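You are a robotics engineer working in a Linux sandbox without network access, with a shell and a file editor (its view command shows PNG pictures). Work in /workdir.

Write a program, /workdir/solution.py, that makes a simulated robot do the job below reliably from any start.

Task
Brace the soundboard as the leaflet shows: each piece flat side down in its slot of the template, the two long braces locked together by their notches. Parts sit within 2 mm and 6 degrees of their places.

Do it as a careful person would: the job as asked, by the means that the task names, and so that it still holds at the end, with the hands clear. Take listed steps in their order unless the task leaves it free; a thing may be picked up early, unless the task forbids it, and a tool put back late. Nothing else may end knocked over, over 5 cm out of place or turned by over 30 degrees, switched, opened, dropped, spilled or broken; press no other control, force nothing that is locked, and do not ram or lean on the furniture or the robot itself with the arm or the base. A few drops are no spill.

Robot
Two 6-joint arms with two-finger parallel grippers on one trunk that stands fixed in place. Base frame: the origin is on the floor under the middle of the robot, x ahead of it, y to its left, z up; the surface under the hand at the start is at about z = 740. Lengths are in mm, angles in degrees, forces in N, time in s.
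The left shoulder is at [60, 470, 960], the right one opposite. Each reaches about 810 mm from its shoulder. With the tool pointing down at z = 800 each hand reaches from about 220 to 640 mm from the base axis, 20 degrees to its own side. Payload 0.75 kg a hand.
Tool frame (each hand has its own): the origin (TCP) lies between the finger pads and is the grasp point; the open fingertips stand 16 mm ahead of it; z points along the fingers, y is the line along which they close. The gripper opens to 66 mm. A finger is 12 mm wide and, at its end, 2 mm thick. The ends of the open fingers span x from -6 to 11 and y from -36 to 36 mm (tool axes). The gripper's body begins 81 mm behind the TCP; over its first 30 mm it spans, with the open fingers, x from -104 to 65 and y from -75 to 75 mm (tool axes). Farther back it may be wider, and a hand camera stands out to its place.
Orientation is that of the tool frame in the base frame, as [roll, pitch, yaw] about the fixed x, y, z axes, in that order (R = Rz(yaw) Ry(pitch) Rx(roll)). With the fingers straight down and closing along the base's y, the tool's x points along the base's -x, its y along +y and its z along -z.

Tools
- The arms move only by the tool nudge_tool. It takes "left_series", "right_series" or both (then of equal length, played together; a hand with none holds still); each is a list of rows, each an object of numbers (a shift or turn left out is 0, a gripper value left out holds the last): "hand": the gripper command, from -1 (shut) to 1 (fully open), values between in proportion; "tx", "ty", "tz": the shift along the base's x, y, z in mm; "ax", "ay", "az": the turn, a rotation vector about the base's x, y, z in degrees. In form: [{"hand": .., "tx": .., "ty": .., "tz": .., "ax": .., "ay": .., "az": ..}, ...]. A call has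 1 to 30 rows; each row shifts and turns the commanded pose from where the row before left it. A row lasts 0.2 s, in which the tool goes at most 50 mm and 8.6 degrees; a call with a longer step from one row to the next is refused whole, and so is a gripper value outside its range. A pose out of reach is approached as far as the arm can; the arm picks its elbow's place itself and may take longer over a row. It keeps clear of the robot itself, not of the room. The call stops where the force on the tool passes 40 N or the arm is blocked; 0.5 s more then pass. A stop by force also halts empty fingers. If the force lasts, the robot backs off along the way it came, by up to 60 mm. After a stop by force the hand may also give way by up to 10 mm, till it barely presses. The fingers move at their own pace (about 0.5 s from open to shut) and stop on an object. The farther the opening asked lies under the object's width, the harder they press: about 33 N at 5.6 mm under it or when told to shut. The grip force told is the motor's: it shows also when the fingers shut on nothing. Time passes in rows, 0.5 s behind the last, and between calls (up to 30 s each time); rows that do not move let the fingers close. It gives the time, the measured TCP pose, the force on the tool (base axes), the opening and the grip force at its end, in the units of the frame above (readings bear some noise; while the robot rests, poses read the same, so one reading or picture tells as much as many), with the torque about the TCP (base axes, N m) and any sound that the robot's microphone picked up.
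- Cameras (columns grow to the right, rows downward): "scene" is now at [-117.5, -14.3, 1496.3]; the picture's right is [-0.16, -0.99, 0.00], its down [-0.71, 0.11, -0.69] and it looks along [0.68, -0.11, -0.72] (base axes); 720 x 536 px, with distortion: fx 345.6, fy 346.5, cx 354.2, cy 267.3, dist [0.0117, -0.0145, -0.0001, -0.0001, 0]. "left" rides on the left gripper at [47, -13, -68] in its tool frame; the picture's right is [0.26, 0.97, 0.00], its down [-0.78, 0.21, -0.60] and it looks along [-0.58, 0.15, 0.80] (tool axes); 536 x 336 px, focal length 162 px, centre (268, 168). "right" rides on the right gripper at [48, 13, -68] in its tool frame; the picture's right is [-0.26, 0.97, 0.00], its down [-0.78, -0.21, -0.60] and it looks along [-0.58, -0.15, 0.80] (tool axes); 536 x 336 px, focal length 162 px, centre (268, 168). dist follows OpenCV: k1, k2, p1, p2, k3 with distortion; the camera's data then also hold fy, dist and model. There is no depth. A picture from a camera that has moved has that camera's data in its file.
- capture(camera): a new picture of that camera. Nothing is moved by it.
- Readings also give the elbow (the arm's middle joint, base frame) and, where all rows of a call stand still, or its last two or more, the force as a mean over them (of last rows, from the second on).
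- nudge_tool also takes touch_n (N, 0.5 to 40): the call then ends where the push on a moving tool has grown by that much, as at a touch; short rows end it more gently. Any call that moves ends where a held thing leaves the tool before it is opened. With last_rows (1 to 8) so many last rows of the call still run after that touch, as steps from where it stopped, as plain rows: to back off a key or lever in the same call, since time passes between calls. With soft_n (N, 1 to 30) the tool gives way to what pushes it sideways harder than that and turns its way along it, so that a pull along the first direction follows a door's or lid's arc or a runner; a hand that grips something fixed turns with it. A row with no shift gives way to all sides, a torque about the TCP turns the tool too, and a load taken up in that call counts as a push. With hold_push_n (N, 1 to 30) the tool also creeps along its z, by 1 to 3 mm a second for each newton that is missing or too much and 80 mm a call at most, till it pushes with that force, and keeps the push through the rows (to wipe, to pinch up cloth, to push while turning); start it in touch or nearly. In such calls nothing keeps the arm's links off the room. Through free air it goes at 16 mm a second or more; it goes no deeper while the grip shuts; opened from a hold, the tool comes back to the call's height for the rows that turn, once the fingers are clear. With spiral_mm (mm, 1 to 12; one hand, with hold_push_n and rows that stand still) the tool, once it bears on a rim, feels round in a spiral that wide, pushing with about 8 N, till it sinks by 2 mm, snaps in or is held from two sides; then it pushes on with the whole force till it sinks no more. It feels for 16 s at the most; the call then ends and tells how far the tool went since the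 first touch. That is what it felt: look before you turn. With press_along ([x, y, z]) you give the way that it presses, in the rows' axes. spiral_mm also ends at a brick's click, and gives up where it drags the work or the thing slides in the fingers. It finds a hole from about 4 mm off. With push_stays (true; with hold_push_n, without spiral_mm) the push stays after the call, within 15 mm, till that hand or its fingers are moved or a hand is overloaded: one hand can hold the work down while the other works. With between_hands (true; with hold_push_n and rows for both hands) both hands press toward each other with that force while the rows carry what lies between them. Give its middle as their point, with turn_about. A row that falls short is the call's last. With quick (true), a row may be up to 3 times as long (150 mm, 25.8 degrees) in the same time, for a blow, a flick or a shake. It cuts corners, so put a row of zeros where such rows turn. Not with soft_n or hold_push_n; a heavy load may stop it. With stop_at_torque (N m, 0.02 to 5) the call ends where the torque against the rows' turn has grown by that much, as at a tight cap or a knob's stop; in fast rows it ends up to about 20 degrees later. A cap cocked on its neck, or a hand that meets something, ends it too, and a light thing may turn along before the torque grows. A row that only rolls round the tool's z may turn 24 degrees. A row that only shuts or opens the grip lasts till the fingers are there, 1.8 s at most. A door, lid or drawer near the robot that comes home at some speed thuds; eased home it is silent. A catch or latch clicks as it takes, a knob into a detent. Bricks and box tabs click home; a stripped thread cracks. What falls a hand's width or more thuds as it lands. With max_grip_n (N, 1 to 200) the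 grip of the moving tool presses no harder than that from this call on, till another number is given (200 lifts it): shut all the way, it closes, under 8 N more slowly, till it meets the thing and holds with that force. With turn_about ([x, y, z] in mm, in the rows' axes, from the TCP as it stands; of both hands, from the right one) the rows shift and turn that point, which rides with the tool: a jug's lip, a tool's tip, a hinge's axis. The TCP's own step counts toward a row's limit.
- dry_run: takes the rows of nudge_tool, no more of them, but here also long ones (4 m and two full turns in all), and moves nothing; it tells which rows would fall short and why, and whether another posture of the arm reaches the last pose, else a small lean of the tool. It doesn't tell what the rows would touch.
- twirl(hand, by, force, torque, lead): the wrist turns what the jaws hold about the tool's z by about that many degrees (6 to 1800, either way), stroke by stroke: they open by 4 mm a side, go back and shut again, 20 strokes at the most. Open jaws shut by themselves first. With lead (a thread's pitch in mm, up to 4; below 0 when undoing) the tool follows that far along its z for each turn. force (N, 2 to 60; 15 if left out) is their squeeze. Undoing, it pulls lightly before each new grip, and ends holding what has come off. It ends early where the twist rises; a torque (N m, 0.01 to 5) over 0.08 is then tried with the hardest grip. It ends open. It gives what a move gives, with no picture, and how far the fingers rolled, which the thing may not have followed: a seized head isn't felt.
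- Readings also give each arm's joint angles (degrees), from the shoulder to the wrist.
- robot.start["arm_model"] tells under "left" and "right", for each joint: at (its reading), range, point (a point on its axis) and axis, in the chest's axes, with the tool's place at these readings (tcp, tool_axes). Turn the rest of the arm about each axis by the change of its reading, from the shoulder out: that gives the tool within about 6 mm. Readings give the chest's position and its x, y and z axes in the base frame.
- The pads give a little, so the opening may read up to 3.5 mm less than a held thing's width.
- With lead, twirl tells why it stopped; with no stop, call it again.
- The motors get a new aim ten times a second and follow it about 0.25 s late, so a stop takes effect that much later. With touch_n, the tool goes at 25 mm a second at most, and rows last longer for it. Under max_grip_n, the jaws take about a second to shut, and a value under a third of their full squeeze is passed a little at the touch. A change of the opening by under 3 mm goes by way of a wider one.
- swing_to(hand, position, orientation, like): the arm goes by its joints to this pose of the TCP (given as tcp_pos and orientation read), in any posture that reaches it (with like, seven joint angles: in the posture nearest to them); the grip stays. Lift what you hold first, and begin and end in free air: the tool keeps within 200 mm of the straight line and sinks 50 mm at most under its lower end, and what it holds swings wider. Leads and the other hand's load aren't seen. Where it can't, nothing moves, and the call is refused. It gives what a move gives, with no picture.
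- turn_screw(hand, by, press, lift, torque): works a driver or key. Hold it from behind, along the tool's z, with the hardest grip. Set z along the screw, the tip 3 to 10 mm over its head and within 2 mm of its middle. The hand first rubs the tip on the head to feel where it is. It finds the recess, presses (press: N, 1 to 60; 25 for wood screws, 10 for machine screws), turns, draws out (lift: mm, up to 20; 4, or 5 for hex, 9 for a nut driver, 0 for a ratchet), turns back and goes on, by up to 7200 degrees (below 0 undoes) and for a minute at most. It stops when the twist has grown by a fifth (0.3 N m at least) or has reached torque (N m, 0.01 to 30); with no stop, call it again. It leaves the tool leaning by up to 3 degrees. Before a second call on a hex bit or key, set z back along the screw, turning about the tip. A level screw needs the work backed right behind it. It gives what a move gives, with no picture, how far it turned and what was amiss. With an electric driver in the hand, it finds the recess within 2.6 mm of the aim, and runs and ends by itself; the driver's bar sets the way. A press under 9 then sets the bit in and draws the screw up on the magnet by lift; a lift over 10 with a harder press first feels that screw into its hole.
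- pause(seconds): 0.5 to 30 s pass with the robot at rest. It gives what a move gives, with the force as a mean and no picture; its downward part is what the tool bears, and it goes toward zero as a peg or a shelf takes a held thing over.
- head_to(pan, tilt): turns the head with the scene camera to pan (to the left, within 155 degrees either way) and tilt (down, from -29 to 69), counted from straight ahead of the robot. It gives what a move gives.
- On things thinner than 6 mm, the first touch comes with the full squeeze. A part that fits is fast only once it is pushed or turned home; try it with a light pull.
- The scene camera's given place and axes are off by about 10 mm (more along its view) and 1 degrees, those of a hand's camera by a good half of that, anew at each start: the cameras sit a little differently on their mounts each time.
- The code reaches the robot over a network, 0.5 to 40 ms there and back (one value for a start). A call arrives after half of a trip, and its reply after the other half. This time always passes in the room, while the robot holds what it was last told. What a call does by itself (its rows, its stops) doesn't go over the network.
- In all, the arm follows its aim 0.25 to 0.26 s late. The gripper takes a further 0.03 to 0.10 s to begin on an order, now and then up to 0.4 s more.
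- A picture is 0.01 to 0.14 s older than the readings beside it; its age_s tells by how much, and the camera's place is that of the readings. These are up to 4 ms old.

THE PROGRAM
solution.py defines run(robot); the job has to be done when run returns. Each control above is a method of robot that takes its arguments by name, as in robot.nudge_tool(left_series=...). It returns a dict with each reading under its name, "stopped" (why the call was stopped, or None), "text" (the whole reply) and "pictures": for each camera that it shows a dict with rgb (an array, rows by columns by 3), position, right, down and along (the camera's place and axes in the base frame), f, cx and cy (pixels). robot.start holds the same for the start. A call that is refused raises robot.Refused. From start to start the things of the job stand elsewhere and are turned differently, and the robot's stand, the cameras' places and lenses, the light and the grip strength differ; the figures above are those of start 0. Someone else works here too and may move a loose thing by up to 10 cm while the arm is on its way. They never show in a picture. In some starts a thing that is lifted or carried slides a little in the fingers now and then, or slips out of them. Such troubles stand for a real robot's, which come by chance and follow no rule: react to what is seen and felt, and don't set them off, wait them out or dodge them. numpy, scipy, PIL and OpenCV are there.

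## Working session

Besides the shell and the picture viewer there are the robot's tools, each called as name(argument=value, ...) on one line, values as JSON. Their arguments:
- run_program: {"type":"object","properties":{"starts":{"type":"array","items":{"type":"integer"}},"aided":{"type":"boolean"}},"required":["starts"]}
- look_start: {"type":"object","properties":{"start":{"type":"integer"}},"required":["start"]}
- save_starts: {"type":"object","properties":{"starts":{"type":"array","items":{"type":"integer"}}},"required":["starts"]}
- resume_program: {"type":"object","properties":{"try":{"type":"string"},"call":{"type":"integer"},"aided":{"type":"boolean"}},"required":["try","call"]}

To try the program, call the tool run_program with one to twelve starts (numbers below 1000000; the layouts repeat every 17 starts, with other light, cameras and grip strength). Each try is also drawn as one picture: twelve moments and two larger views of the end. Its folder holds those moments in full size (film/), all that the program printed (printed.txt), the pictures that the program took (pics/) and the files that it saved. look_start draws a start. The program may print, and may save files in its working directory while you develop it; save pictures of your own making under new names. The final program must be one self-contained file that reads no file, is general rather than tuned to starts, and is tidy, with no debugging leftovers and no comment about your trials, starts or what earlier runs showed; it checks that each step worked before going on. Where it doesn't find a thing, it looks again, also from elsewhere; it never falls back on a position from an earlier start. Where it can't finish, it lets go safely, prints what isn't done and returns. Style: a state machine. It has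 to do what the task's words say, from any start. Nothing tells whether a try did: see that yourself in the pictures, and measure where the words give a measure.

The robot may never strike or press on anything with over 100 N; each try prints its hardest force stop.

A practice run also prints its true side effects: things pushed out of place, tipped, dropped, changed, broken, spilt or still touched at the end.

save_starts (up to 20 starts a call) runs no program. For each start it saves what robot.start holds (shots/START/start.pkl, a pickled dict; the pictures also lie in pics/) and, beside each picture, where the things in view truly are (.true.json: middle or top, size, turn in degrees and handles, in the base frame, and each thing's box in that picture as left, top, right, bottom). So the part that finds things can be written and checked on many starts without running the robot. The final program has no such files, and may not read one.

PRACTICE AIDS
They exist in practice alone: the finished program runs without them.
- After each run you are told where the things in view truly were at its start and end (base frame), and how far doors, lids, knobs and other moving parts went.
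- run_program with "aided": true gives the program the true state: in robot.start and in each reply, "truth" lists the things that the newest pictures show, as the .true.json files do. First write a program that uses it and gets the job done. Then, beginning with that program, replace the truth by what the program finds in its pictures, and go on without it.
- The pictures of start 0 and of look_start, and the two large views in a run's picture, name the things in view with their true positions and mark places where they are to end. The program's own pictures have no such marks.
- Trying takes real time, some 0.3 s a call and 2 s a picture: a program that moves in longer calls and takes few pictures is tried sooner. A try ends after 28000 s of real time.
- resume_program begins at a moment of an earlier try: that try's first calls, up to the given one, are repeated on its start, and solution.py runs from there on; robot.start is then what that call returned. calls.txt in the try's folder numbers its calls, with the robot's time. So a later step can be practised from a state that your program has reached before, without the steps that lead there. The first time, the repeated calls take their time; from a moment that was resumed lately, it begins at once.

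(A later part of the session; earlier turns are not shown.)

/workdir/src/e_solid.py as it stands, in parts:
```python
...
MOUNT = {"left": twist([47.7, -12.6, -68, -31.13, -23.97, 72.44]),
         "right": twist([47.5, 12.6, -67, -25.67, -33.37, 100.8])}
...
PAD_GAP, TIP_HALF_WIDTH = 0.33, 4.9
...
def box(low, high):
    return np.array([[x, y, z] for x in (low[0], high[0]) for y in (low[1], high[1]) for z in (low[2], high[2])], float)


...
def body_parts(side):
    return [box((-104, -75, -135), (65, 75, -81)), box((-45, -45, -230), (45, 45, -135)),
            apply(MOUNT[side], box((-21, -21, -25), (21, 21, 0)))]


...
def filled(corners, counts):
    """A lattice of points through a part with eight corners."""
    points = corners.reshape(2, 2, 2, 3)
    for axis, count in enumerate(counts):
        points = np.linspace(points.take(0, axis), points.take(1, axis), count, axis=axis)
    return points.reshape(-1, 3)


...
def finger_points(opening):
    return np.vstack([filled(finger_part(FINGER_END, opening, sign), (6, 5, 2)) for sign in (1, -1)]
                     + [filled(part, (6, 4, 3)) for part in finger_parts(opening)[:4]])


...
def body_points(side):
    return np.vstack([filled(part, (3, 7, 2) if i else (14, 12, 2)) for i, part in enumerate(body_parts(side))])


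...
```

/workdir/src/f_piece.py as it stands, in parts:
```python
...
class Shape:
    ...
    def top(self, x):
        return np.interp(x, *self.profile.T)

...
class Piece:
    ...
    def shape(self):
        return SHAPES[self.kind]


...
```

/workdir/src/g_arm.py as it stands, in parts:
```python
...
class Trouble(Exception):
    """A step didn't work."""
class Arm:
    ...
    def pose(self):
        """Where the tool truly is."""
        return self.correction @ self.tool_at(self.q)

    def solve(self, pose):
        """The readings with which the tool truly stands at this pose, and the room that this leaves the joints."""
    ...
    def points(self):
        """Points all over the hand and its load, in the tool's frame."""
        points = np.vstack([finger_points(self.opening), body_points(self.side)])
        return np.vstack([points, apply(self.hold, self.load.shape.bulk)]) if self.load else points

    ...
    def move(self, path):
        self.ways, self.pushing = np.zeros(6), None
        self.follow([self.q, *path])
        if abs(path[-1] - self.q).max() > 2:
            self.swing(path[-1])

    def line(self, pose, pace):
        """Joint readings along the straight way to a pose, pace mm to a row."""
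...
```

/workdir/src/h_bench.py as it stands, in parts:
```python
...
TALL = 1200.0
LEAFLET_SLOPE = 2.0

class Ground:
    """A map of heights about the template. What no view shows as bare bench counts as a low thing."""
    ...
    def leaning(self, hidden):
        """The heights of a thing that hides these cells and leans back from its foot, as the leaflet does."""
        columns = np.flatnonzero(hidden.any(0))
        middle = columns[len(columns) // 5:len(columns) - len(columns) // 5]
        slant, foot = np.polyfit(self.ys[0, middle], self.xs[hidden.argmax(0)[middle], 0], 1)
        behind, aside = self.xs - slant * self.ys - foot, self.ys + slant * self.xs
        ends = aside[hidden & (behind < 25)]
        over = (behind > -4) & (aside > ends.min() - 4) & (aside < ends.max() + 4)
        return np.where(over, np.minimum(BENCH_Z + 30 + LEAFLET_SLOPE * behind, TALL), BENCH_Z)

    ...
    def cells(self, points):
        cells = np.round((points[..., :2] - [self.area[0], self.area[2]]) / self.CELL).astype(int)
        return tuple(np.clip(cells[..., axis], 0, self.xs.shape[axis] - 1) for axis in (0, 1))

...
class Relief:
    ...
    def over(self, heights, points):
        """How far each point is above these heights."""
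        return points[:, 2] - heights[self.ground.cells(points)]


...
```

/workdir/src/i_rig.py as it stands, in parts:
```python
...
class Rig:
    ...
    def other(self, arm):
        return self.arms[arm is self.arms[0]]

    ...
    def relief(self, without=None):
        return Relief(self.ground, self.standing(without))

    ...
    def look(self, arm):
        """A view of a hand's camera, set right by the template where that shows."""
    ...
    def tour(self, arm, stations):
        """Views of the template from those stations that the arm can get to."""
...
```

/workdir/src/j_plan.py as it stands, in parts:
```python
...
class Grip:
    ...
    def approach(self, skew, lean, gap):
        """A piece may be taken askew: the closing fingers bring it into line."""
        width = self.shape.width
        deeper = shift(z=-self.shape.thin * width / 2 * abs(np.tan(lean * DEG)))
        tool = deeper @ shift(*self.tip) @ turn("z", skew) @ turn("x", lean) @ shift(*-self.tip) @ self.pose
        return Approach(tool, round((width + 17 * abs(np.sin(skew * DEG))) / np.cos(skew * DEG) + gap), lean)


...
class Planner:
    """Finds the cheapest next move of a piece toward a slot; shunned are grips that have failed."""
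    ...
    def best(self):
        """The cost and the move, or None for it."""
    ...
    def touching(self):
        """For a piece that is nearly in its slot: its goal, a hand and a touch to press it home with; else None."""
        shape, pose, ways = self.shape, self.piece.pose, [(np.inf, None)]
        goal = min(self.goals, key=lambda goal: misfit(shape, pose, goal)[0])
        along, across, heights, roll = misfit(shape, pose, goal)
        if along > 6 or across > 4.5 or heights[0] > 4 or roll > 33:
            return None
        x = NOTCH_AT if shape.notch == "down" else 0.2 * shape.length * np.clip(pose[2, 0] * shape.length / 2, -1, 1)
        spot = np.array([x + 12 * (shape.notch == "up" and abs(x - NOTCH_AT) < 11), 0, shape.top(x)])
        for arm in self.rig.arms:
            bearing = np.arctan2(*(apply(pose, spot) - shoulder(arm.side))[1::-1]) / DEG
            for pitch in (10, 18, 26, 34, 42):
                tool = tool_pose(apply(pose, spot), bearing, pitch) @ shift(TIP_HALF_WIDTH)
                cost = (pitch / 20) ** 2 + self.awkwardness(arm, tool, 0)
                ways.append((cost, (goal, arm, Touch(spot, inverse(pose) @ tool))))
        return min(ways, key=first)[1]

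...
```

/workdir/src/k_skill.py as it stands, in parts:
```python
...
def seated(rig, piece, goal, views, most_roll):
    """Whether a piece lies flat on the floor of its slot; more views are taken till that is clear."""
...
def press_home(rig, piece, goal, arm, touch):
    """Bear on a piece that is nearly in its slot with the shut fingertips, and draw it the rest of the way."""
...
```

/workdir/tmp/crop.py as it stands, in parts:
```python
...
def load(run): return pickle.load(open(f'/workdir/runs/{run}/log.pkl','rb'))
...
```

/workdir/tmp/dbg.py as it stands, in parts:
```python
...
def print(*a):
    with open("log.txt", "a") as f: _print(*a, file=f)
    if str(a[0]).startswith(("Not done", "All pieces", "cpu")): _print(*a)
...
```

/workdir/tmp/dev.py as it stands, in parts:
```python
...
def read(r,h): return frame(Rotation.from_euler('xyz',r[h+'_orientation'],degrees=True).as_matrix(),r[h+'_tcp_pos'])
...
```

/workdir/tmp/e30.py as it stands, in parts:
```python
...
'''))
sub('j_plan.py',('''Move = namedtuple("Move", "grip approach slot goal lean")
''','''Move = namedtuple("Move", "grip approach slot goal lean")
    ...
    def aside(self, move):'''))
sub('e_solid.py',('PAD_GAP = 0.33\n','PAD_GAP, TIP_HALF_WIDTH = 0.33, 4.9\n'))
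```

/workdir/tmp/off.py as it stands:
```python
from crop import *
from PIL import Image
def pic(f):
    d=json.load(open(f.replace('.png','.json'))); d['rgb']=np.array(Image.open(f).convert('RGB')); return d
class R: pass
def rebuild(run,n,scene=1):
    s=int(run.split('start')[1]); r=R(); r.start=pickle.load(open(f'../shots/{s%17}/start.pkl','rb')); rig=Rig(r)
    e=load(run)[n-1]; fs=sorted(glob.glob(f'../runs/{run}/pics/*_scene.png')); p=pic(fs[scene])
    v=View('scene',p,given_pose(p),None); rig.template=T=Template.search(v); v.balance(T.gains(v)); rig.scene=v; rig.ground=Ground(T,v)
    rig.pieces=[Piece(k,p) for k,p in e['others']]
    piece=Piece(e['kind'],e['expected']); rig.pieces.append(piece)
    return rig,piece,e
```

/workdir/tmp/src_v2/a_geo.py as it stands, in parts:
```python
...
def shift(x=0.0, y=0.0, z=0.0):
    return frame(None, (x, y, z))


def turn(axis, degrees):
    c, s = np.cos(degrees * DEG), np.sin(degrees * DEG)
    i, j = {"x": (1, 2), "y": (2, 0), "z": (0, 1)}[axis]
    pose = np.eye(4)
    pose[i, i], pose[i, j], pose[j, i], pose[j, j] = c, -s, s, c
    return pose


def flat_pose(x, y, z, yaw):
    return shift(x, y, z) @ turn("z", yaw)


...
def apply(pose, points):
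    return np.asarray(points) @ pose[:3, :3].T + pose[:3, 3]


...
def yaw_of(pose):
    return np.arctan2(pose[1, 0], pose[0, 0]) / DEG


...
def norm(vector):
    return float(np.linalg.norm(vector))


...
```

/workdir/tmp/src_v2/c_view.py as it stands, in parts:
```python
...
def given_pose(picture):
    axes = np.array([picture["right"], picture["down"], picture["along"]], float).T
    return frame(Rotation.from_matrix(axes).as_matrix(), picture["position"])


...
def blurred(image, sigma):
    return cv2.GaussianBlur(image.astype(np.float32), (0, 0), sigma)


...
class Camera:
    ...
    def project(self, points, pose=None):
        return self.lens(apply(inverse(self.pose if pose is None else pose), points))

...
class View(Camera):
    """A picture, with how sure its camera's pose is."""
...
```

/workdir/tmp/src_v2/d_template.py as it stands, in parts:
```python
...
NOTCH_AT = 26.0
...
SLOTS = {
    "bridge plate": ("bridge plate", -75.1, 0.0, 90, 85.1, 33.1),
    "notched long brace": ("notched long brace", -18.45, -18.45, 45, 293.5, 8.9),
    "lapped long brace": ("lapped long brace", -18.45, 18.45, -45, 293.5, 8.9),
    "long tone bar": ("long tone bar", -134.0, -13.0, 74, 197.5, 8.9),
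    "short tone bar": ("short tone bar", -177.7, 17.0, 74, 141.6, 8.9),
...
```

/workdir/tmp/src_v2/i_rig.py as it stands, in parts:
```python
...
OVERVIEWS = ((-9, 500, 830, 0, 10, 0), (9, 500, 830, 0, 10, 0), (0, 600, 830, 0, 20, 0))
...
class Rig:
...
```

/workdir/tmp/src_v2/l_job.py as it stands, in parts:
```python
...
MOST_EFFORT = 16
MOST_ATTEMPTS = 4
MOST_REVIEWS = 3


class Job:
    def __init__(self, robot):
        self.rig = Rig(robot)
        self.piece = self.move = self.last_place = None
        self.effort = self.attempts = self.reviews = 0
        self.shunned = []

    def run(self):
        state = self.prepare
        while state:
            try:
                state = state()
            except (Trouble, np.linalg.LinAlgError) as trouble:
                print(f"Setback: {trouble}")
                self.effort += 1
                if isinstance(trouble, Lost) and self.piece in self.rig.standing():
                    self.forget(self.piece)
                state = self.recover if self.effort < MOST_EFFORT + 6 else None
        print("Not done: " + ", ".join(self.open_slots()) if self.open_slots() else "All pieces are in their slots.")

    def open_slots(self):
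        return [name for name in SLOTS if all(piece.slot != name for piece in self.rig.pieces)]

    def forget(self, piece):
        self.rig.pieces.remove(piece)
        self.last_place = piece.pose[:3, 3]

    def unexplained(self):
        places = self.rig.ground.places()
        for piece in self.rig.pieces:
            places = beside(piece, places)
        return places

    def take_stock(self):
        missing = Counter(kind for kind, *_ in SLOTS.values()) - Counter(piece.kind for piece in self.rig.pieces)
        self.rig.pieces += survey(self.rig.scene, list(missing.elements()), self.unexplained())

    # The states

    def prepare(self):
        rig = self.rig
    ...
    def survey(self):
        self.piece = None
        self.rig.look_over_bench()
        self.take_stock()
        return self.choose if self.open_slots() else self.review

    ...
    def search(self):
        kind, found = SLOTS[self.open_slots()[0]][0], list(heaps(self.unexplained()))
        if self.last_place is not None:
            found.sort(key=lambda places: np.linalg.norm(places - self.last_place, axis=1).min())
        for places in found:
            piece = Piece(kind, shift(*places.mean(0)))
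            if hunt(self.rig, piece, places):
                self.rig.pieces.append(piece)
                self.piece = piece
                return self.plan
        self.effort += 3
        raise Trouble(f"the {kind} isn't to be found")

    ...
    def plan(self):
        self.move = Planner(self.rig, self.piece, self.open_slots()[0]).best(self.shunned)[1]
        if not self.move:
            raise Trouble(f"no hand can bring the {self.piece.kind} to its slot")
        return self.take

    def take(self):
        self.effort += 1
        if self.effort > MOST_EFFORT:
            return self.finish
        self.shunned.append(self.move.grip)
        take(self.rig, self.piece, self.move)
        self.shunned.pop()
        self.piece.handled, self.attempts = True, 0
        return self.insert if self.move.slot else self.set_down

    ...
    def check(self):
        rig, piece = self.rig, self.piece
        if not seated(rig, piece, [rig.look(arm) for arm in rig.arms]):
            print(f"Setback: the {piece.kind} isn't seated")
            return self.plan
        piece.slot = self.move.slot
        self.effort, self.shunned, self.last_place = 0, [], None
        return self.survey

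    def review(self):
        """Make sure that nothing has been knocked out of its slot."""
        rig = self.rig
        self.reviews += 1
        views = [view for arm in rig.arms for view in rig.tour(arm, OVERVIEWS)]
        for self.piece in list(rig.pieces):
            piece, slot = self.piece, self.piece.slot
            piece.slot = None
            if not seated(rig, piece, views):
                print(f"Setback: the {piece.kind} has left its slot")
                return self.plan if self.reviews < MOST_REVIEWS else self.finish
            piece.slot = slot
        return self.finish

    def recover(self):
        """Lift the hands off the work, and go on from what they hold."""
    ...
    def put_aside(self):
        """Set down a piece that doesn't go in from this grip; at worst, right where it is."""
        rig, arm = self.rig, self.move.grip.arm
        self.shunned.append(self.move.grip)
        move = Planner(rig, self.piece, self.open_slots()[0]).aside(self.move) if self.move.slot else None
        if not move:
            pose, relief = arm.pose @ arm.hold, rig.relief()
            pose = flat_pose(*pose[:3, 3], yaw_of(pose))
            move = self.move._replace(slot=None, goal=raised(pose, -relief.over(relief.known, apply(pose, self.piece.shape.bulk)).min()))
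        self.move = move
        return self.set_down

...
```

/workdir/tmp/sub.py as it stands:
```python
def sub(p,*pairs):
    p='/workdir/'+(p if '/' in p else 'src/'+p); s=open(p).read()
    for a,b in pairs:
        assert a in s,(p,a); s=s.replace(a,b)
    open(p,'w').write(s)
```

```bash
cd /workdir/tmp; cat > e31.py <<'E'
from sub import sub
sub('j_plan.py',('@ shift(TIP_HALF_WIDTH)','@ shift(-TIP_HALF_WIDTH)'),
('''        x = NOTCH_AT if shape.notch == "down" else 0.2 * shape.length * np.clip(pose[2, 0] * shape.length / 2, -1, 1)
        spot = np.array([x + 12 * (shape.notch == "up" and abs(x - NOTCH_AT) < 11), 0, shape.top(x)])
''','''        x = 0.2 * shape.length * np.clip(pose[2, 0] * shape.length / 2, -1, 1)
        if shape.notch:
            x = NOTCH_AT if shape.notch == "down" else x * (abs(x - NOTCH_AT) > 14)
        spot = np.array([x, 0, shape.top(x)])
'''))
s=open('/workdir/src/l_job.py').read()
sub('l_job.py',('MOST_REVIEWS = 3\n','MOST_PRESSES = 3\nMOST_MENDS = 4\n'),
('''        self.piece = self.move = self.last_place = None
        self.effort = self.attempts = self.reviews = 0
        self.shunned = []
''','''        self.piece = self.move = self.goal = None
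        self.effort = self.attempts = self.presses = self.mends = 0
        self.shunned, self.lost = [], []
'''),
('''        self.last_place = piece.pose[:3, 3]
''','''        self.lost.append(piece)
'''),
('''        self.rig.pieces += survey(self.rig.scene, list(missing.elements()), self.unexplained())
''','''        self.rig.pieces += [piece for piece in survey(self.rig.scene, list(missing.elements()), self.unexplained())
                            if all(norm((piece.pose - other.pose)[:2, 3]) > 12 for other in self.lost)]
'''),
('''        if self.last_place is not None:
            found.sort(key=lambda places: np.linalg.norm(places - self.last_place, axis=1).min())
''','''        if self.lost:
            found.sort(key=lambda places: np.linalg.norm(places - self.lost[-1].pose[:3, 3], axis=1).min())
'''),
('''                self.piece = piece
                return self.plan
''','''                self.piece = piece
                return self.plan if piece.shape.thin else self.examine
'''),
('''        self.move = Planner(self.rig, self.piece, self.open_slots()[0]).best(self.shunned)[1]
        if not self.move:
            raise Trouble(f"no hand can bring the {self.piece.kind} to its slot")
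        return self.take

    def take(self):
        self.effort += 1
        if self.effort > MOST_EFFORT:
            return self.finish
        self.shunned.append(self.move.grip)
        take(self.rig, self.piece, self.move)
        self.shunned.pop()
        self.piece.handled, self.attempts = True, 0
''','''        self.effort += 1
        if self.effort > MOST_EFFORT:
            return self.finish
        planner = Planner(self.rig, self.piece, self.open_slots()[0], self.shunned)
        self.touching = planner.touching() if self.presses < MOST_PRESSES else None
        if self.touching:
            return self.press
        self.move = planner.best()[1]
        if not self.move:
            self.forget(self.piece)
            raise Trouble(f"no hand can bring the {self.piece.kind} to its slot")
        return self.take

    def press(self):
        self.presses += 1
        self.goal = self.touching[0]
        press_home(self.rig, self.piece, *self.touching)
        return self.check

    def take(self):
        self.shunned.append(self.move.grip)
        take(self.rig, self.piece, self.move)
        self.shunned.pop()
        self.piece.handled, self.goal = True, self.move.goal
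        self.attempts = self.presses = 0
'''),
('self.piece = self.move = self.goal = None','self.piece = self.move = self.touching = self.goal = None'),
('''        if not seated(rig, piece, [rig.look(arm) for arm in rig.arms]):
            print(f"Setback: the {piece.kind} isn't seated")
            return self.plan
        piece.slot = self.move.slot
        self.effort, self.shunned, self.last_place = 0, [], None
        return self.survey
''','''        if not seated(rig, piece, self.goal, [rig.look(arm) for arm in rig.arms], 5.5 if self.presses else 3.5):
            print(f"Setback: the {piece.kind} isn't seated")
            return self.plan
        piece.slot, troubled = self.open_slots()[0], self.effort > 4
        self.effort, self.presses, self.shunned, self.lost = 0, 0, [], []
        return self.review if troubled else self.survey
'''),
('''        self.reviews += 1
        views = [view for arm in rig.arms for view in rig.tour(arm, OVERVIEWS)]
        for self.piece in list(rig.pieces):
            piece, slot = self.piece, self.piece.slot
            piece.slot = None
            if not seated(rig, piece, views):
                print(f"Setback: the {piece.kind} has left its slot")
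                return self.plan if self.reviews < MOST_REVIEWS else self.finish
            piece.slot = slot
        return self.finish
''','''        views = [view for arm in rig.arms for view in rig.tour(arm, OVERVIEWS)]
        for self.piece in [piece for slot in SLOTS for piece in rig.pieces if piece.slot == slot]:
            piece, slot = self.piece, self.piece.slot
            piece.slot = None
            if not seated(rig, piece, piece.pose, views, 5.5):
                print(f"Setback: the {piece.kind} has left its slot")
                self.mends += 1
                return self.plan if self.mends <= MOST_MENDS else self.finish
            piece.slot = slot
        return self.survey if self.open_slots() else self.finish
'''),
('''Planner(rig, self.piece, self.open_slots()[0]).aside''','''Planner(rig, self.piece, self.open_slots()[0], self.shunned).aside'''))
sub('tmp/off.py',('rig.ground=Ground(T,v)','rig.first_scene=v; rig.ground=Ground(T,v,v)'))
sub('tmp/t18.py',('Ground(T,v)','Ground(T,v,v)'))
E
python e31.py; python t18.py 2 6 7 11 14 15; cat crop.py
```

```text
start 2 [ 485. -112.] front -208
   far lower finger brace   r a0 h0 p0 sk0 lean13 c1.2 0.9s
   far upper finger brace   NONE at [ 771. -408.  740.] yaw -67; takes 0 ends 58 rests 14 reach [-inf, -inf] bench y [np.float64(-721.6026661496735), np.float64(490.3973338503265)] 2.0s
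start 6 [554. -21.] front -210
   bridge plate             r a-20 h0 p28 sk0 ->[-120.  -90.] c8.2 | l a10 h0 p10 sk0 c1.3 1.5s
   far lower finger brace   r a0 h180 p20 sk18 ->[ 120. -190.] c10.4 | l a-8 h0 p41 sk0 c4.5 1.9s
   near lower finger brace  r a0 h0 p20 sk15 c1.8 0.9s
   far upper finger brace   r a0 h180 p10 sk14 lean13 c3.3 1.0s
start 7 [ 456. -124.] front -210
start 11 [ 533. -120.] front -214
   far lower finger brace   r a0 h0 p20 sk0 lean13 c3.1 1.0s
   far upper finger brace   r a0 h0 p35 sk15 c2.9 0.9s
   near upper finger brace  r a0 h0 p10 sk14 c1.4 0.9s
start 14 [563. -72.] front -208
   far lower finger brace   r a0 h0 p20 sk15 lean26 c15.0 1.3s
   far upper finger brace   r a0 h180 p20 sk0 lean13 c4.0 1.1s
start 15 [548. -63.] front -212
   far lower finger brace   r a0 h180 p20 sk15 lean-26 c13.0 1.9s
   far upper finger brace   r a0 h0 p10 sk14 lean-13 c2.4 0.9s
from dev import *
from mont import mont
def mkview(d):
    v=View(d['name'],dict(rgb=d['raw'],f=d['f'],cx=d['c'][0],cy=d['c'][1]),d['pose'],d['spread']); v.hidden=d['hidden'].astype(np.float32); v.located=d['located']; return v
def load(run): return pickle.load(open(f'/workdir/runs/{run}/log.pkl','rb'))
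def show(e,fit=None,k=5,w=75,h=50,dots=True):
    V=[mkview(d) for d in e['views']]; sh=SHAPES[e['kind']]
    fit=fit or Fit(sh,V,e['expected'],e['expected'],e['spread']); out=[]
    for v in fit.views:
        px=v.project(apply(fit.pose,sh.points)); c=np.clip(np.median(px,0),[w,h],v.size-[w,h]).astype(int); o=c-[w,h]
        im=cv2.resize(np.uint8(v.raw[o[1]:o[1]+2*h,o[0]:o[0]+2*w,::-1]),None,fx=k,fy=k,interpolation=cv2.INTER_CUBIC)
        if dots:
          for p in (px-o)*k: cv2.circle(im,(int(p[0]),int(p[1])),1,(255,0,0),-1)
        out.append(im[::-1,::-1].copy())
    return out
if __name__=='__main__':
    L=load(sys.argv[1]); mont(sum([show(L[int(i)-1]) for i in sys.argv[2:]],[]),'v.png',cols=2)
```

```bash
cd /workdir/tmp; cat > t22.py <<'E'
from off import *
L=load('015_start2'); n=len(L); 
fs=sorted(glob.glob('../runs/015_start2/pics/*_scene.png')); print(len(fs))
rig,piece,e=rebuild('015_start2',n,len(fs)-1); print(piece.kind,piece.pose[:3,3],yaw_of(piece.pose))
pl=Planner(rig,piece,'near upper finger brace'); G=rig.ground
rows=[]
for g in pl.grips:
    if g.arm.side!='right': continue
    for skew in (0,-15,15,-30,30,-45,45):
        for lean in (0,-10,10,-18,18,-25,25):
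            a=g.approach(skew,lean,8); tool=piece.pose@a.tool; room=g.arm.solve(tool)[1]
            if room>0:
                f=apply(tool,finger_points(a.opening)); b=apply(tool,body_points('right'))
                rows.append((room,g.along,g.heading,g.pitch,skew,lean,pl.relief.over(pl.relief.known,f).min(),pl.relief.over(pl.relief.near,b).min()))
rows=np.array(sorted(rows,key=lambda r:-min(r[6],1)-min(r[7],8))); print(len(rows)); print(rows[:15]); print(pl.best())
im=np.uint8(np.clip((pl.relief.likely-740)*5,0,255)); c=G.cells(piece.pose[:3,3]); im=cv2.cvtColor(im,cv2.COLOR_GRAY2BGR); im[G.cells(apply(piece.pose,piece.shape.bulk))]=(0,0,255)
im=im[c[0]-70:c[0]+40,c[1]-80:c[1]+80][::-1,::-1]
sc=cv2.imread(fs[-1]); p=rig.scene.project(piece.pose[:3,3]).astype(int); sc=sc[p[1]-55:p[1]+55,p[0]-80:p[0]+80]
cv2.imwrite('v.png',cv2.resize(np.hstack([im,sc]),None,fx=4,fy=4,interpolation=cv2.INTER_NEAREST))
E
python t22.py
```

```text
28
finger brace [ 760.08 -401.52  741.66] 113.73189742849112
121
[[  1.32   8.     0.    41.   -45.   -25.    -0.82   0.08]
 [  7.37  -8.   180.    28.    45.   -25.    -1.01 -31.05]
 [  2.72  -8.     0.   -24.    45.   -25.    -1.06 -31.45]
 [  1.75   0.     0.    35.   -45.   -25.    -0.88 -41.09]
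 [  7.52  -8.     0.   -24.    30.   -25.     0.86 -52.03]
 [  4.16   8.     0.    35.   -45.   -25.    -0.86 -51.61]
 [  2.31   0.   180.   -24.   -45.   -25.    -1.   -67.84]
 [ 10.07  -8.   180.    35.    45.   -25.   -47.65 -23.63]
 [  0.21  -8.   180.    41.    45.   -25.   -56.92 -18.75]
 [  5.03   8.     0.    28.   -45.   -25.    -0.92 -74.95]
 [  2.71   0.     0.    28.   -45.   -25.    -0.94 -77.74]
 [  0.08  -8.     0.    28.   -45.   -25.    -0.96 -84.52]
 [  4.65   8.   180.   -24.   -45.   -25.    -0.98 -88.62]
 [  9.25   0.   180.    28.    45.   -25.   -53.77 -37.5 ]
 [  2.95   0.     0.   -24.    45.   -25.   -55.72 -42.95]]
(inf, None)
```

View /workdir/tmp/v.png

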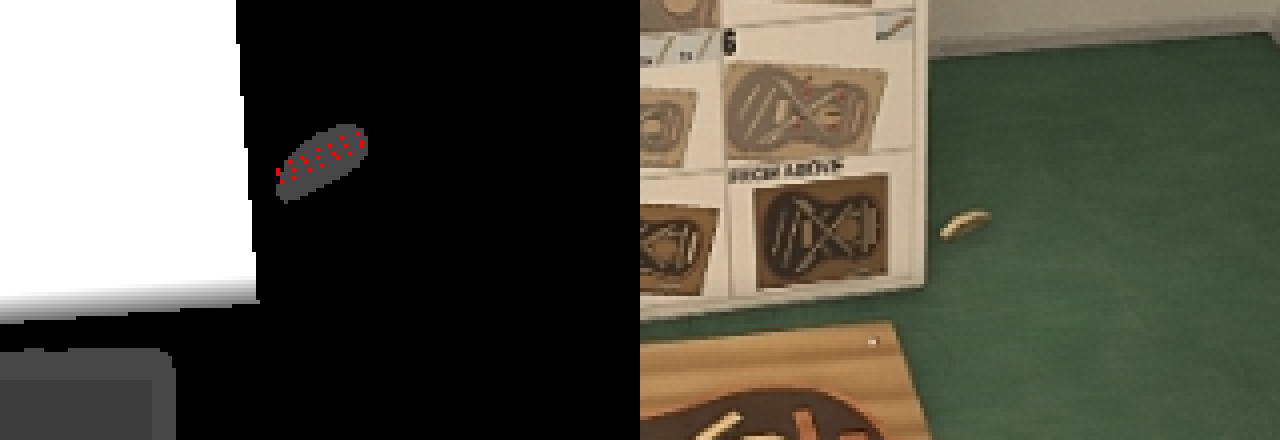

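```bash
cd /workdir/tmp; python - <<'E'
import json
for s in (2,0,9):
    tr=json.load(open(f'../shots/{s}/pics/000_scene.true.json'))['things']
    for t in tr:
        if 'brace' not in t['name'] and 'bar' not in t['name'] or (s==2 and 'finger' in t['name']): print(s,{k:v for k,v in t.items() if k!='box'})
E
ls ../runs/015_start2/film; python - <<'E'
import cv2,glob
fs=sorted(glob.glob('/workdir/runs/015_start2/film/*'))
ims=[cv2.imread(f) for f in fs]; print([i.shape for i in ims])
cv2.imwrite('/workdir/tmp/v.png',cv2.vconcat([cv2.hconcat([ims[2],ims[4]]),cv2.hconcat([ims[6],ims[8]])]))
E
```

```text
2 {'name': 'finger brace', 'centre': [509.0, -369.0, 745.0], 'size': [44.0, 7.0, 11.0], 'yaw': -10.0, 'tilt': 0, 'foot_top_z': [740.0, 751.0]}
2 {'name': 'finger brace', 'centre': [519.0, -423.0, 745.0], 'size': [44.0, 7.0, 11.0], 'yaw': -106.0, 'tilt': 0, 'foot_top_z': [740.0, 751.0]}
2 {'name': 'finger brace', 'centre': [771.0, -408.0, 745.0], 'size': [44.0, 7.0, 11.0], 'yaw': -67.0, 'tilt': 0, 'foot_top_z': [740.0, 751.0]}
2 {'name': 'finger brace', 'centre': [629.0, -470.0, 745.0], 'size': [44.0, 7.0, 11.0], 'yaw': 146.0, 'tilt': 0, 'foot_top_z': [740.0, 751.0]}
2 {'name': 'bridge plate', 'centre': [438.0, -409.0, 748.0], 'size': [84.0, 32.0, 4.0], 'yaw': -81.0, 'tilt': 0, 'foot_top_z': [746.0, 751.0]}
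2 {'name': 'ribbed rest', 'centre': [399.0, -476.0, 747.0], 'size': [96.0, 136.0, 14.0], 'yaw': -66.0, 'tilt': 0, 'foot_top_z': [740.0, 754.0]}
0 {'name': 'bridge plate', 'centre': [452.0, -444.0, 748.0], 'size': [84.0, 32.0, 4.0], 'yaw': -99.0, 'tilt': 0, 'foot_top_z': [746.0, 751.0]}
0 {'name': 'ribbed rest', 'centre': [390.0, -466.0, 747.0], 'size': [96.0, 136.0, 14.0], 'yaw': -106.0, 'tilt': 0, 'foot_top_z': [740.0, 754.0]}
9 {'name': 'bridge plate', 'centre': [449.0, -366.0, 754.0], 'size': [84.0, 32.0, 4.0], 'yaw': -128.0, 'tilt': 14, 'foot_top_z': [746.0, 762.0]}
9 {'name': 'ribbed rest', 'centre': [386.0, -405.0, 747.0], 'size': [96.0, 136.0, 14.0], 'yaw': -99.0, 'tilt': 0, 'foot_top_z': [740.0, 754.0]}
00_0s.png
01_90s.png
02_153s.png
03_242s.png
04_368s.png
05_526s.png
06_747s.png
07_857s.png
08_914s.png
09_971s.png
10_1027s.png
11_1083s.png
[(400, 640, 3), (400, 640, 3), (400, 640, 3), (400, 640, 3), (400, 640, 3), (400, 640, 3), (400, 640, 3), (400, 640, 3), (400, 640, 3), (400, 640, 3), (400, 640, 3), (400, 640, 3)]
```

View /workdir/tmp/v.png

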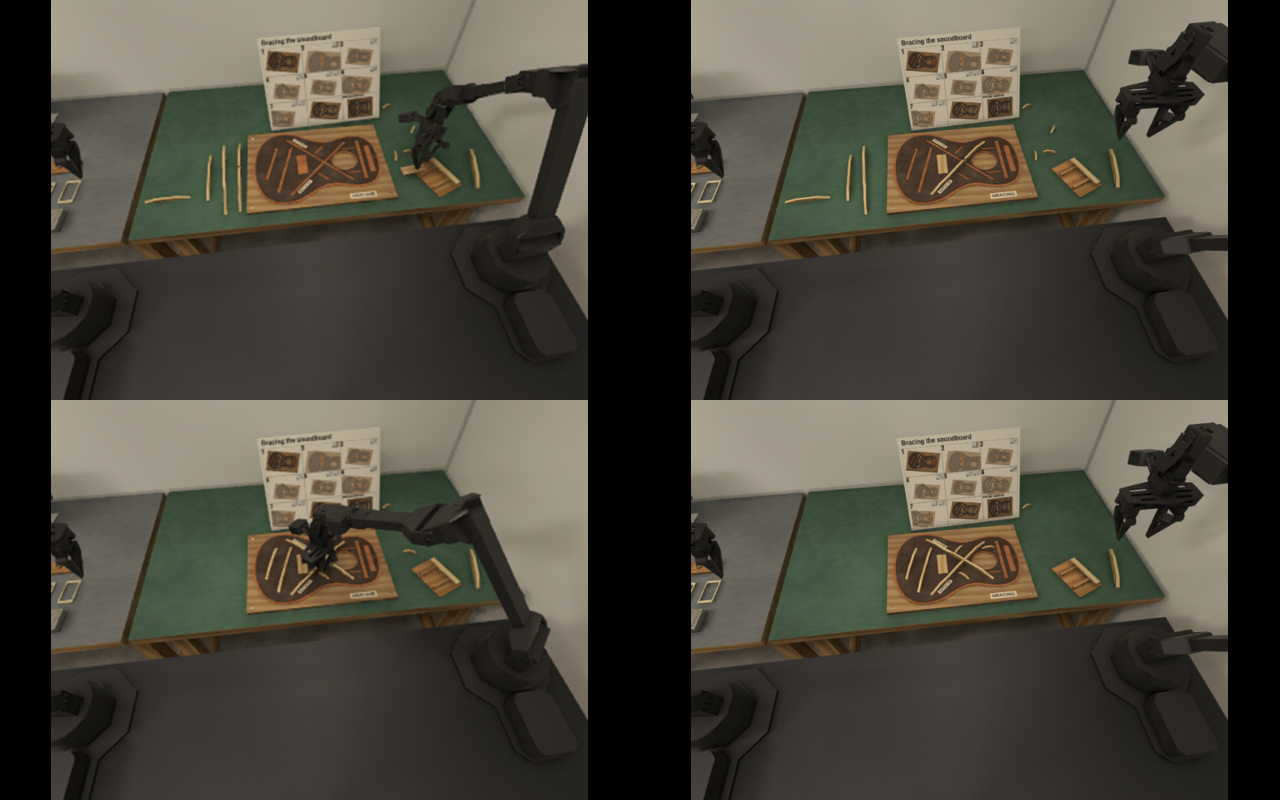

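```bash
cd /workdir/tmp; cat > t23.py <<'E'
from off import *
out=[]
def wire(im,v,corners,col,o,k):
    px=(v.project(corners)-o)*k
    for a in range(8):
        for b in (1,2,4):
            if not a&b: cv2.line(im,tuple(np.int32(px[a])),tuple(np.int32(px[a|b])),col,1)
run='015_start7'
import re
fs=sorted(glob.glob(f'../runs/{run}/pics/*.json')); print(len(fs), json.load(open(fs[5])).keys())
for s in (0,3):
    r=R(); r.start=st=pickle.load(open(f'../shots/{s}/start.pkl','rb')); rig=Rig(r)
    p=st['pictures']['scene']; v=View('scene',p,given_pose(p),None)
    for arm in rig.arms:
        c=v.project(apply(arm.pose,(0,0,-90))); o=np.clip(c-[80,80],0,v.size-160).astype(int); k=4
        im=cv2.resize(np.uint8(np.clip(v.raw[o[1]:o[1]+160,o[0]:o[0]+160,::-1]*2.2,0,255)),None,fx=k,fy=k,interpolation=cv2.INTER_CUBIC)
        for part,col in zip(body_parts(arm.side),((0,0,255),(0,255,0),(255,0,0))): wire(im,v,apply(arm.pose,part),col,o,k)
        out.append(im)
cv2.imwrite('v.png',np.vstack([np.hstack(out[:2]),np.hstack(out[2:])]))
E
python t23.py
```

```text
91 dict_keys(['position', 'right', 'down', 'along', 'f', 'cx', 'cy', 'age_s'])
```

View /workdir/tmp/v.png

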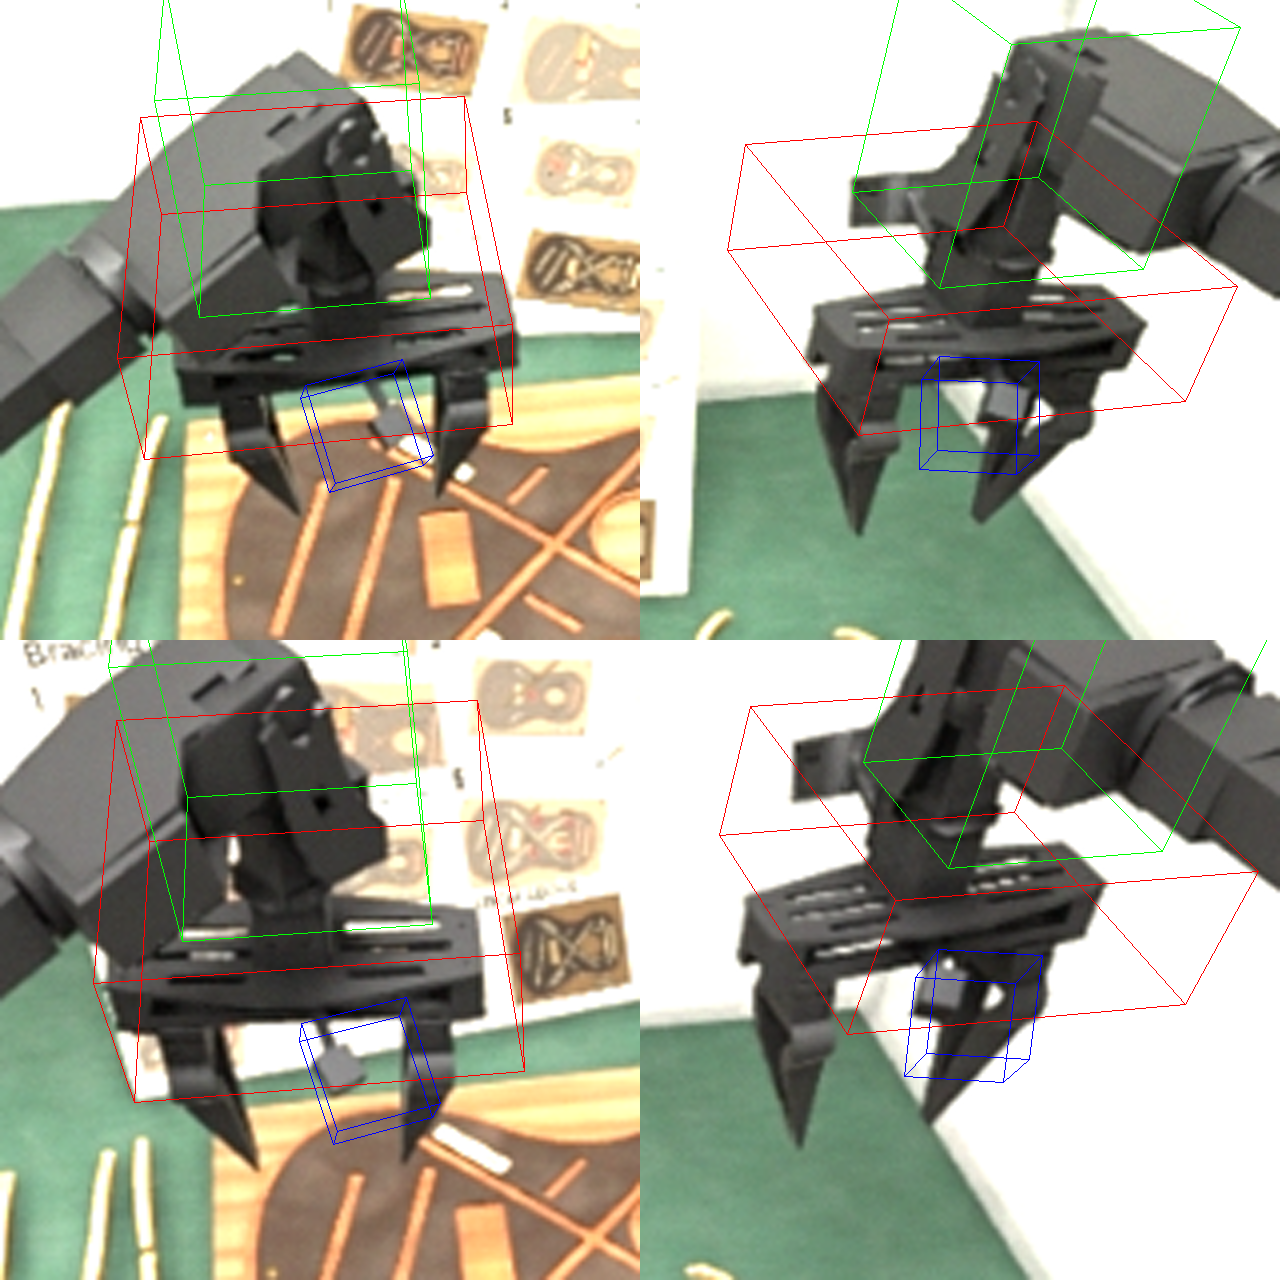

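```bash
cd /workdir/tmp; cat > t24.py <<'E'
from off import *
from scipy.optimize import least_squares
for run in ('015_start2','015_start7','015_start14'):
    rig,piece,e=rebuild(run,1,1); v=rig.scene
    g=blurred(v.raw,0.7); m=((g.min(2)>75)&(g[...,0]<1.45*g[...,2])).astype(np.uint8)
    G=rig.ground; px=v.project(G.points(740)[G.upright]); c=px[px[:,1]>np.percentile(px[:,1],80)].mean(0).astype(int)
    o=c-[110,150]; im=cv2.resize(np.uint8(v.raw[max(o[1],0):o[1]+190,o[0]:o[0]+220,::-1]),None,fx=4,fy=4,interpolation=cv2.INTER_CUBIC)
    print(run,o)
    if run=='015_start2': cv2.imwrite('v.png',im); pickle.dump((v.pose,o),open('lf.pkl','wb'))
E
python t24.py
```

```text
015_start2 [237  13]
015_start7 [192  29]
015_start14 [245  92]
```

View /workdir/tmp/v.png

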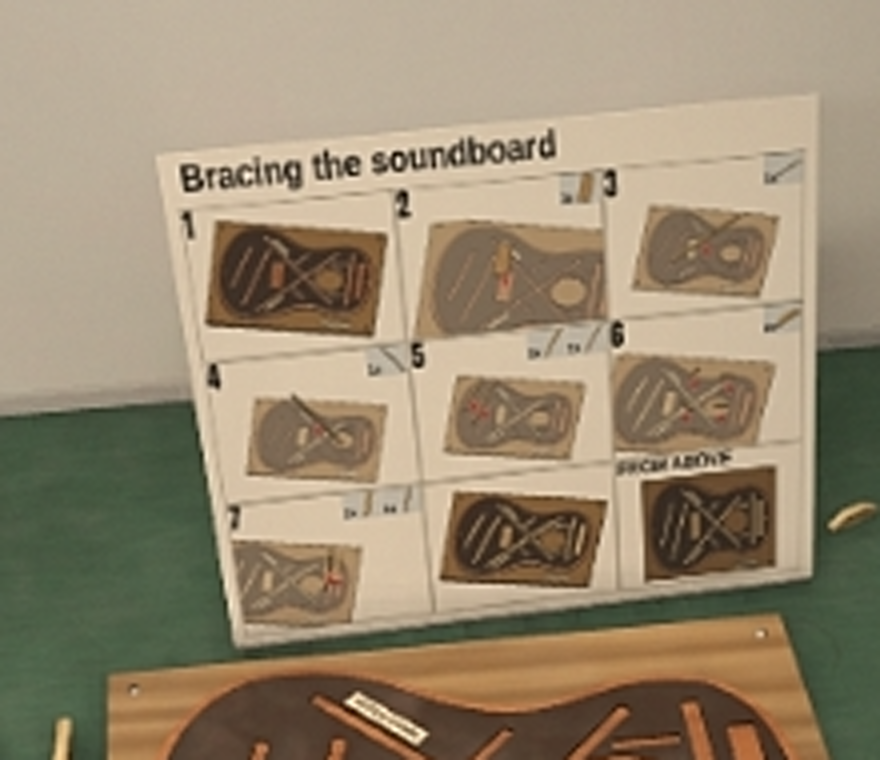

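```bash
cd /workdir/tmp; cat > t25.py <<'E'
from off import *
from scipy.optimize import least_squares
rig,piece,e=rebuild('015_start2',1,1); v=rig.scene
px=np.array([(157,155),(819,94),(812,583),(235,648)])/4+[237,13]
def pts(p):
    x,y,yaw,w,h,t=p
    return apply(flat_pose(x,y,740,yaw)@turn('y',t),np.array([[0,w/2,h],[0,-w/2,h],[0,-w/2,0],[0,w/2,0]]))
r=least_squares(lambda p:(v.project(pts(p))-px).ravel(),[700,-150,0,440,330,20]); print(r.x,r.fun); print(pts(r.x), rig.template.pose[:3,3])
E
python t25.py
```

```text
[ 687.68 -146.18    2.24  422.47  304.86   30.32] [ 0.1  -0.19  0.03  0.18 -0.04 -0.23 -0.1   0.24]
[[ 833.19   70.91 1003.17]
 [ 849.72 -351.23 1003.17]
 [ 695.95 -357.25  740.  ]
 [ 679.42   64.89  740.  ]] [ 484.74 -111.56  755.  ]
```

```bash
cd /workdir/tmp; python - <<'E'
from sub import sub
sub('e_solid.py',('''    return [box((-104, -75, -135), (65, 75, -81)), box((-45, -45, -230), (45, 45, -135)),
            apply(MOUNT[side], box((-21, -21, -25), (21, 21, 0)))]''','''    """The fingers' rail, the bracket across it, the wrist and the camera."""
    return [box((-34, -77, -115), (34, 77, -81)), box((-106, -27, -150), (34, 27, -81)),
            box((-45, -45, -230), (45, 45, -135)), apply(MOUNT[side], box((-21, -21, -25), (21, 21, 0)))]'''),
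('''    return np.vstack([filled(part, (3, 7, 2) if i else (14, 12, 2)) for i, part in enumerate(body_parts(side))])''',
'''    return np.vstack([filled(*part) for part in zip(body_parts(side), ((6, 13, 2), (12, 5, 2), (4, 4, 3), (3, 7, 2)))])'''))
sub('h_bench.py',('LEAFLET_SLOPE = 2.0','LEAFLET_SLOPE = 1.8'),('BENCH_Z + 30 + LEAFLET','BENCH_Z + 20 + LEAFLET'))
E
python t22.py; sed -i 's/^for s in (0,3):/for s in (0,5):/; s/zip(body_parts(arm.side),((0,0,255),(0,255,0),(255,0,0)))/zip(body_parts(arm.side),((0,0,255),(0,200,0)))/' t23.py; python t23.py; python -c "
import cv2; i=cv2.imread('v.png'); cv2.imwrite('v.png',cv2.resize(i,None,fx=.7,fy=.7))"
```

```text
28
finger brace [ 760.08 -401.52  741.66] 113.73189742849112
121
[[  1.32   8.     0.    41.   -45.   -25.    -0.82  10.33]
 [  4.16   8.     0.    35.   -45.   -25.    -0.86  18.25]
 [  1.75   0.     0.    35.   -45.   -25.    -0.88  18.23]
 [  5.03   8.     0.    28.   -45.   -25.    -0.92   5.55]
 [  2.71   0.     0.    28.   -45.   -25.    -0.94  -0.36]
 [  0.08  -8.     0.    28.   -45.   -25.    -0.96  -3.15]
 [  7.37  -8.   180.    28.    45.   -25.    -1.01 -14.81]
 [  2.72  -8.     0.   -24.    45.   -25.    -1.06 -19.26]
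 [  2.31   8.     0.    20.   -45.   -25.    -1.   -22.19]
 [  7.52  -8.     0.   -24.    30.   -25.     0.86 -33.91]
 [ 10.07  -8.   180.    35.    45.   -25.   -29.78  -6.81]
 [  0.21  -8.   180.    41.    45.   -25.   -38.65   2.03]
 [  2.31   0.   180.   -24.   -45.   -25.    -1.   -44.25]
 [  9.25   0.   180.    28.    45.   -25.   -35.06 -19.8 ]
 [  6.77  -8.   180.    41.    45.   -18.   -46.86  -8.95]]
(np.float64(14.28376066383211), Move(grip=<dev.Grip object at 0x7f90fe96ef90>, approach=Approach(tool=array([[-0.75,  0.64,  0.16,  7.5 ],
       [ 0.41,  0.64, -0.65,  9.9 ],
       [-0.52, -0.42, -0.74, 22.62],
       [ 0.  ,  0.  ,  0.  ,  1.  ]]), opening=40, lean=-25), slot='near upper finger brace', goal=array([[  -0.01,   -1.  ,    0.  ,  429.73],
       [   1.  ,   -0.01,    0.  , -204.02],
       [   0.  ,    0.  ,    1.  ,  755.  ],
       [   0.  ,    0.  ,    0.  ,    1.  ]]), lean=np.float64(0.0)))
91 dict_keys(['position', 'right', 'down', 'along', 'f', 'cx', 'cy', 'age_s'])
```

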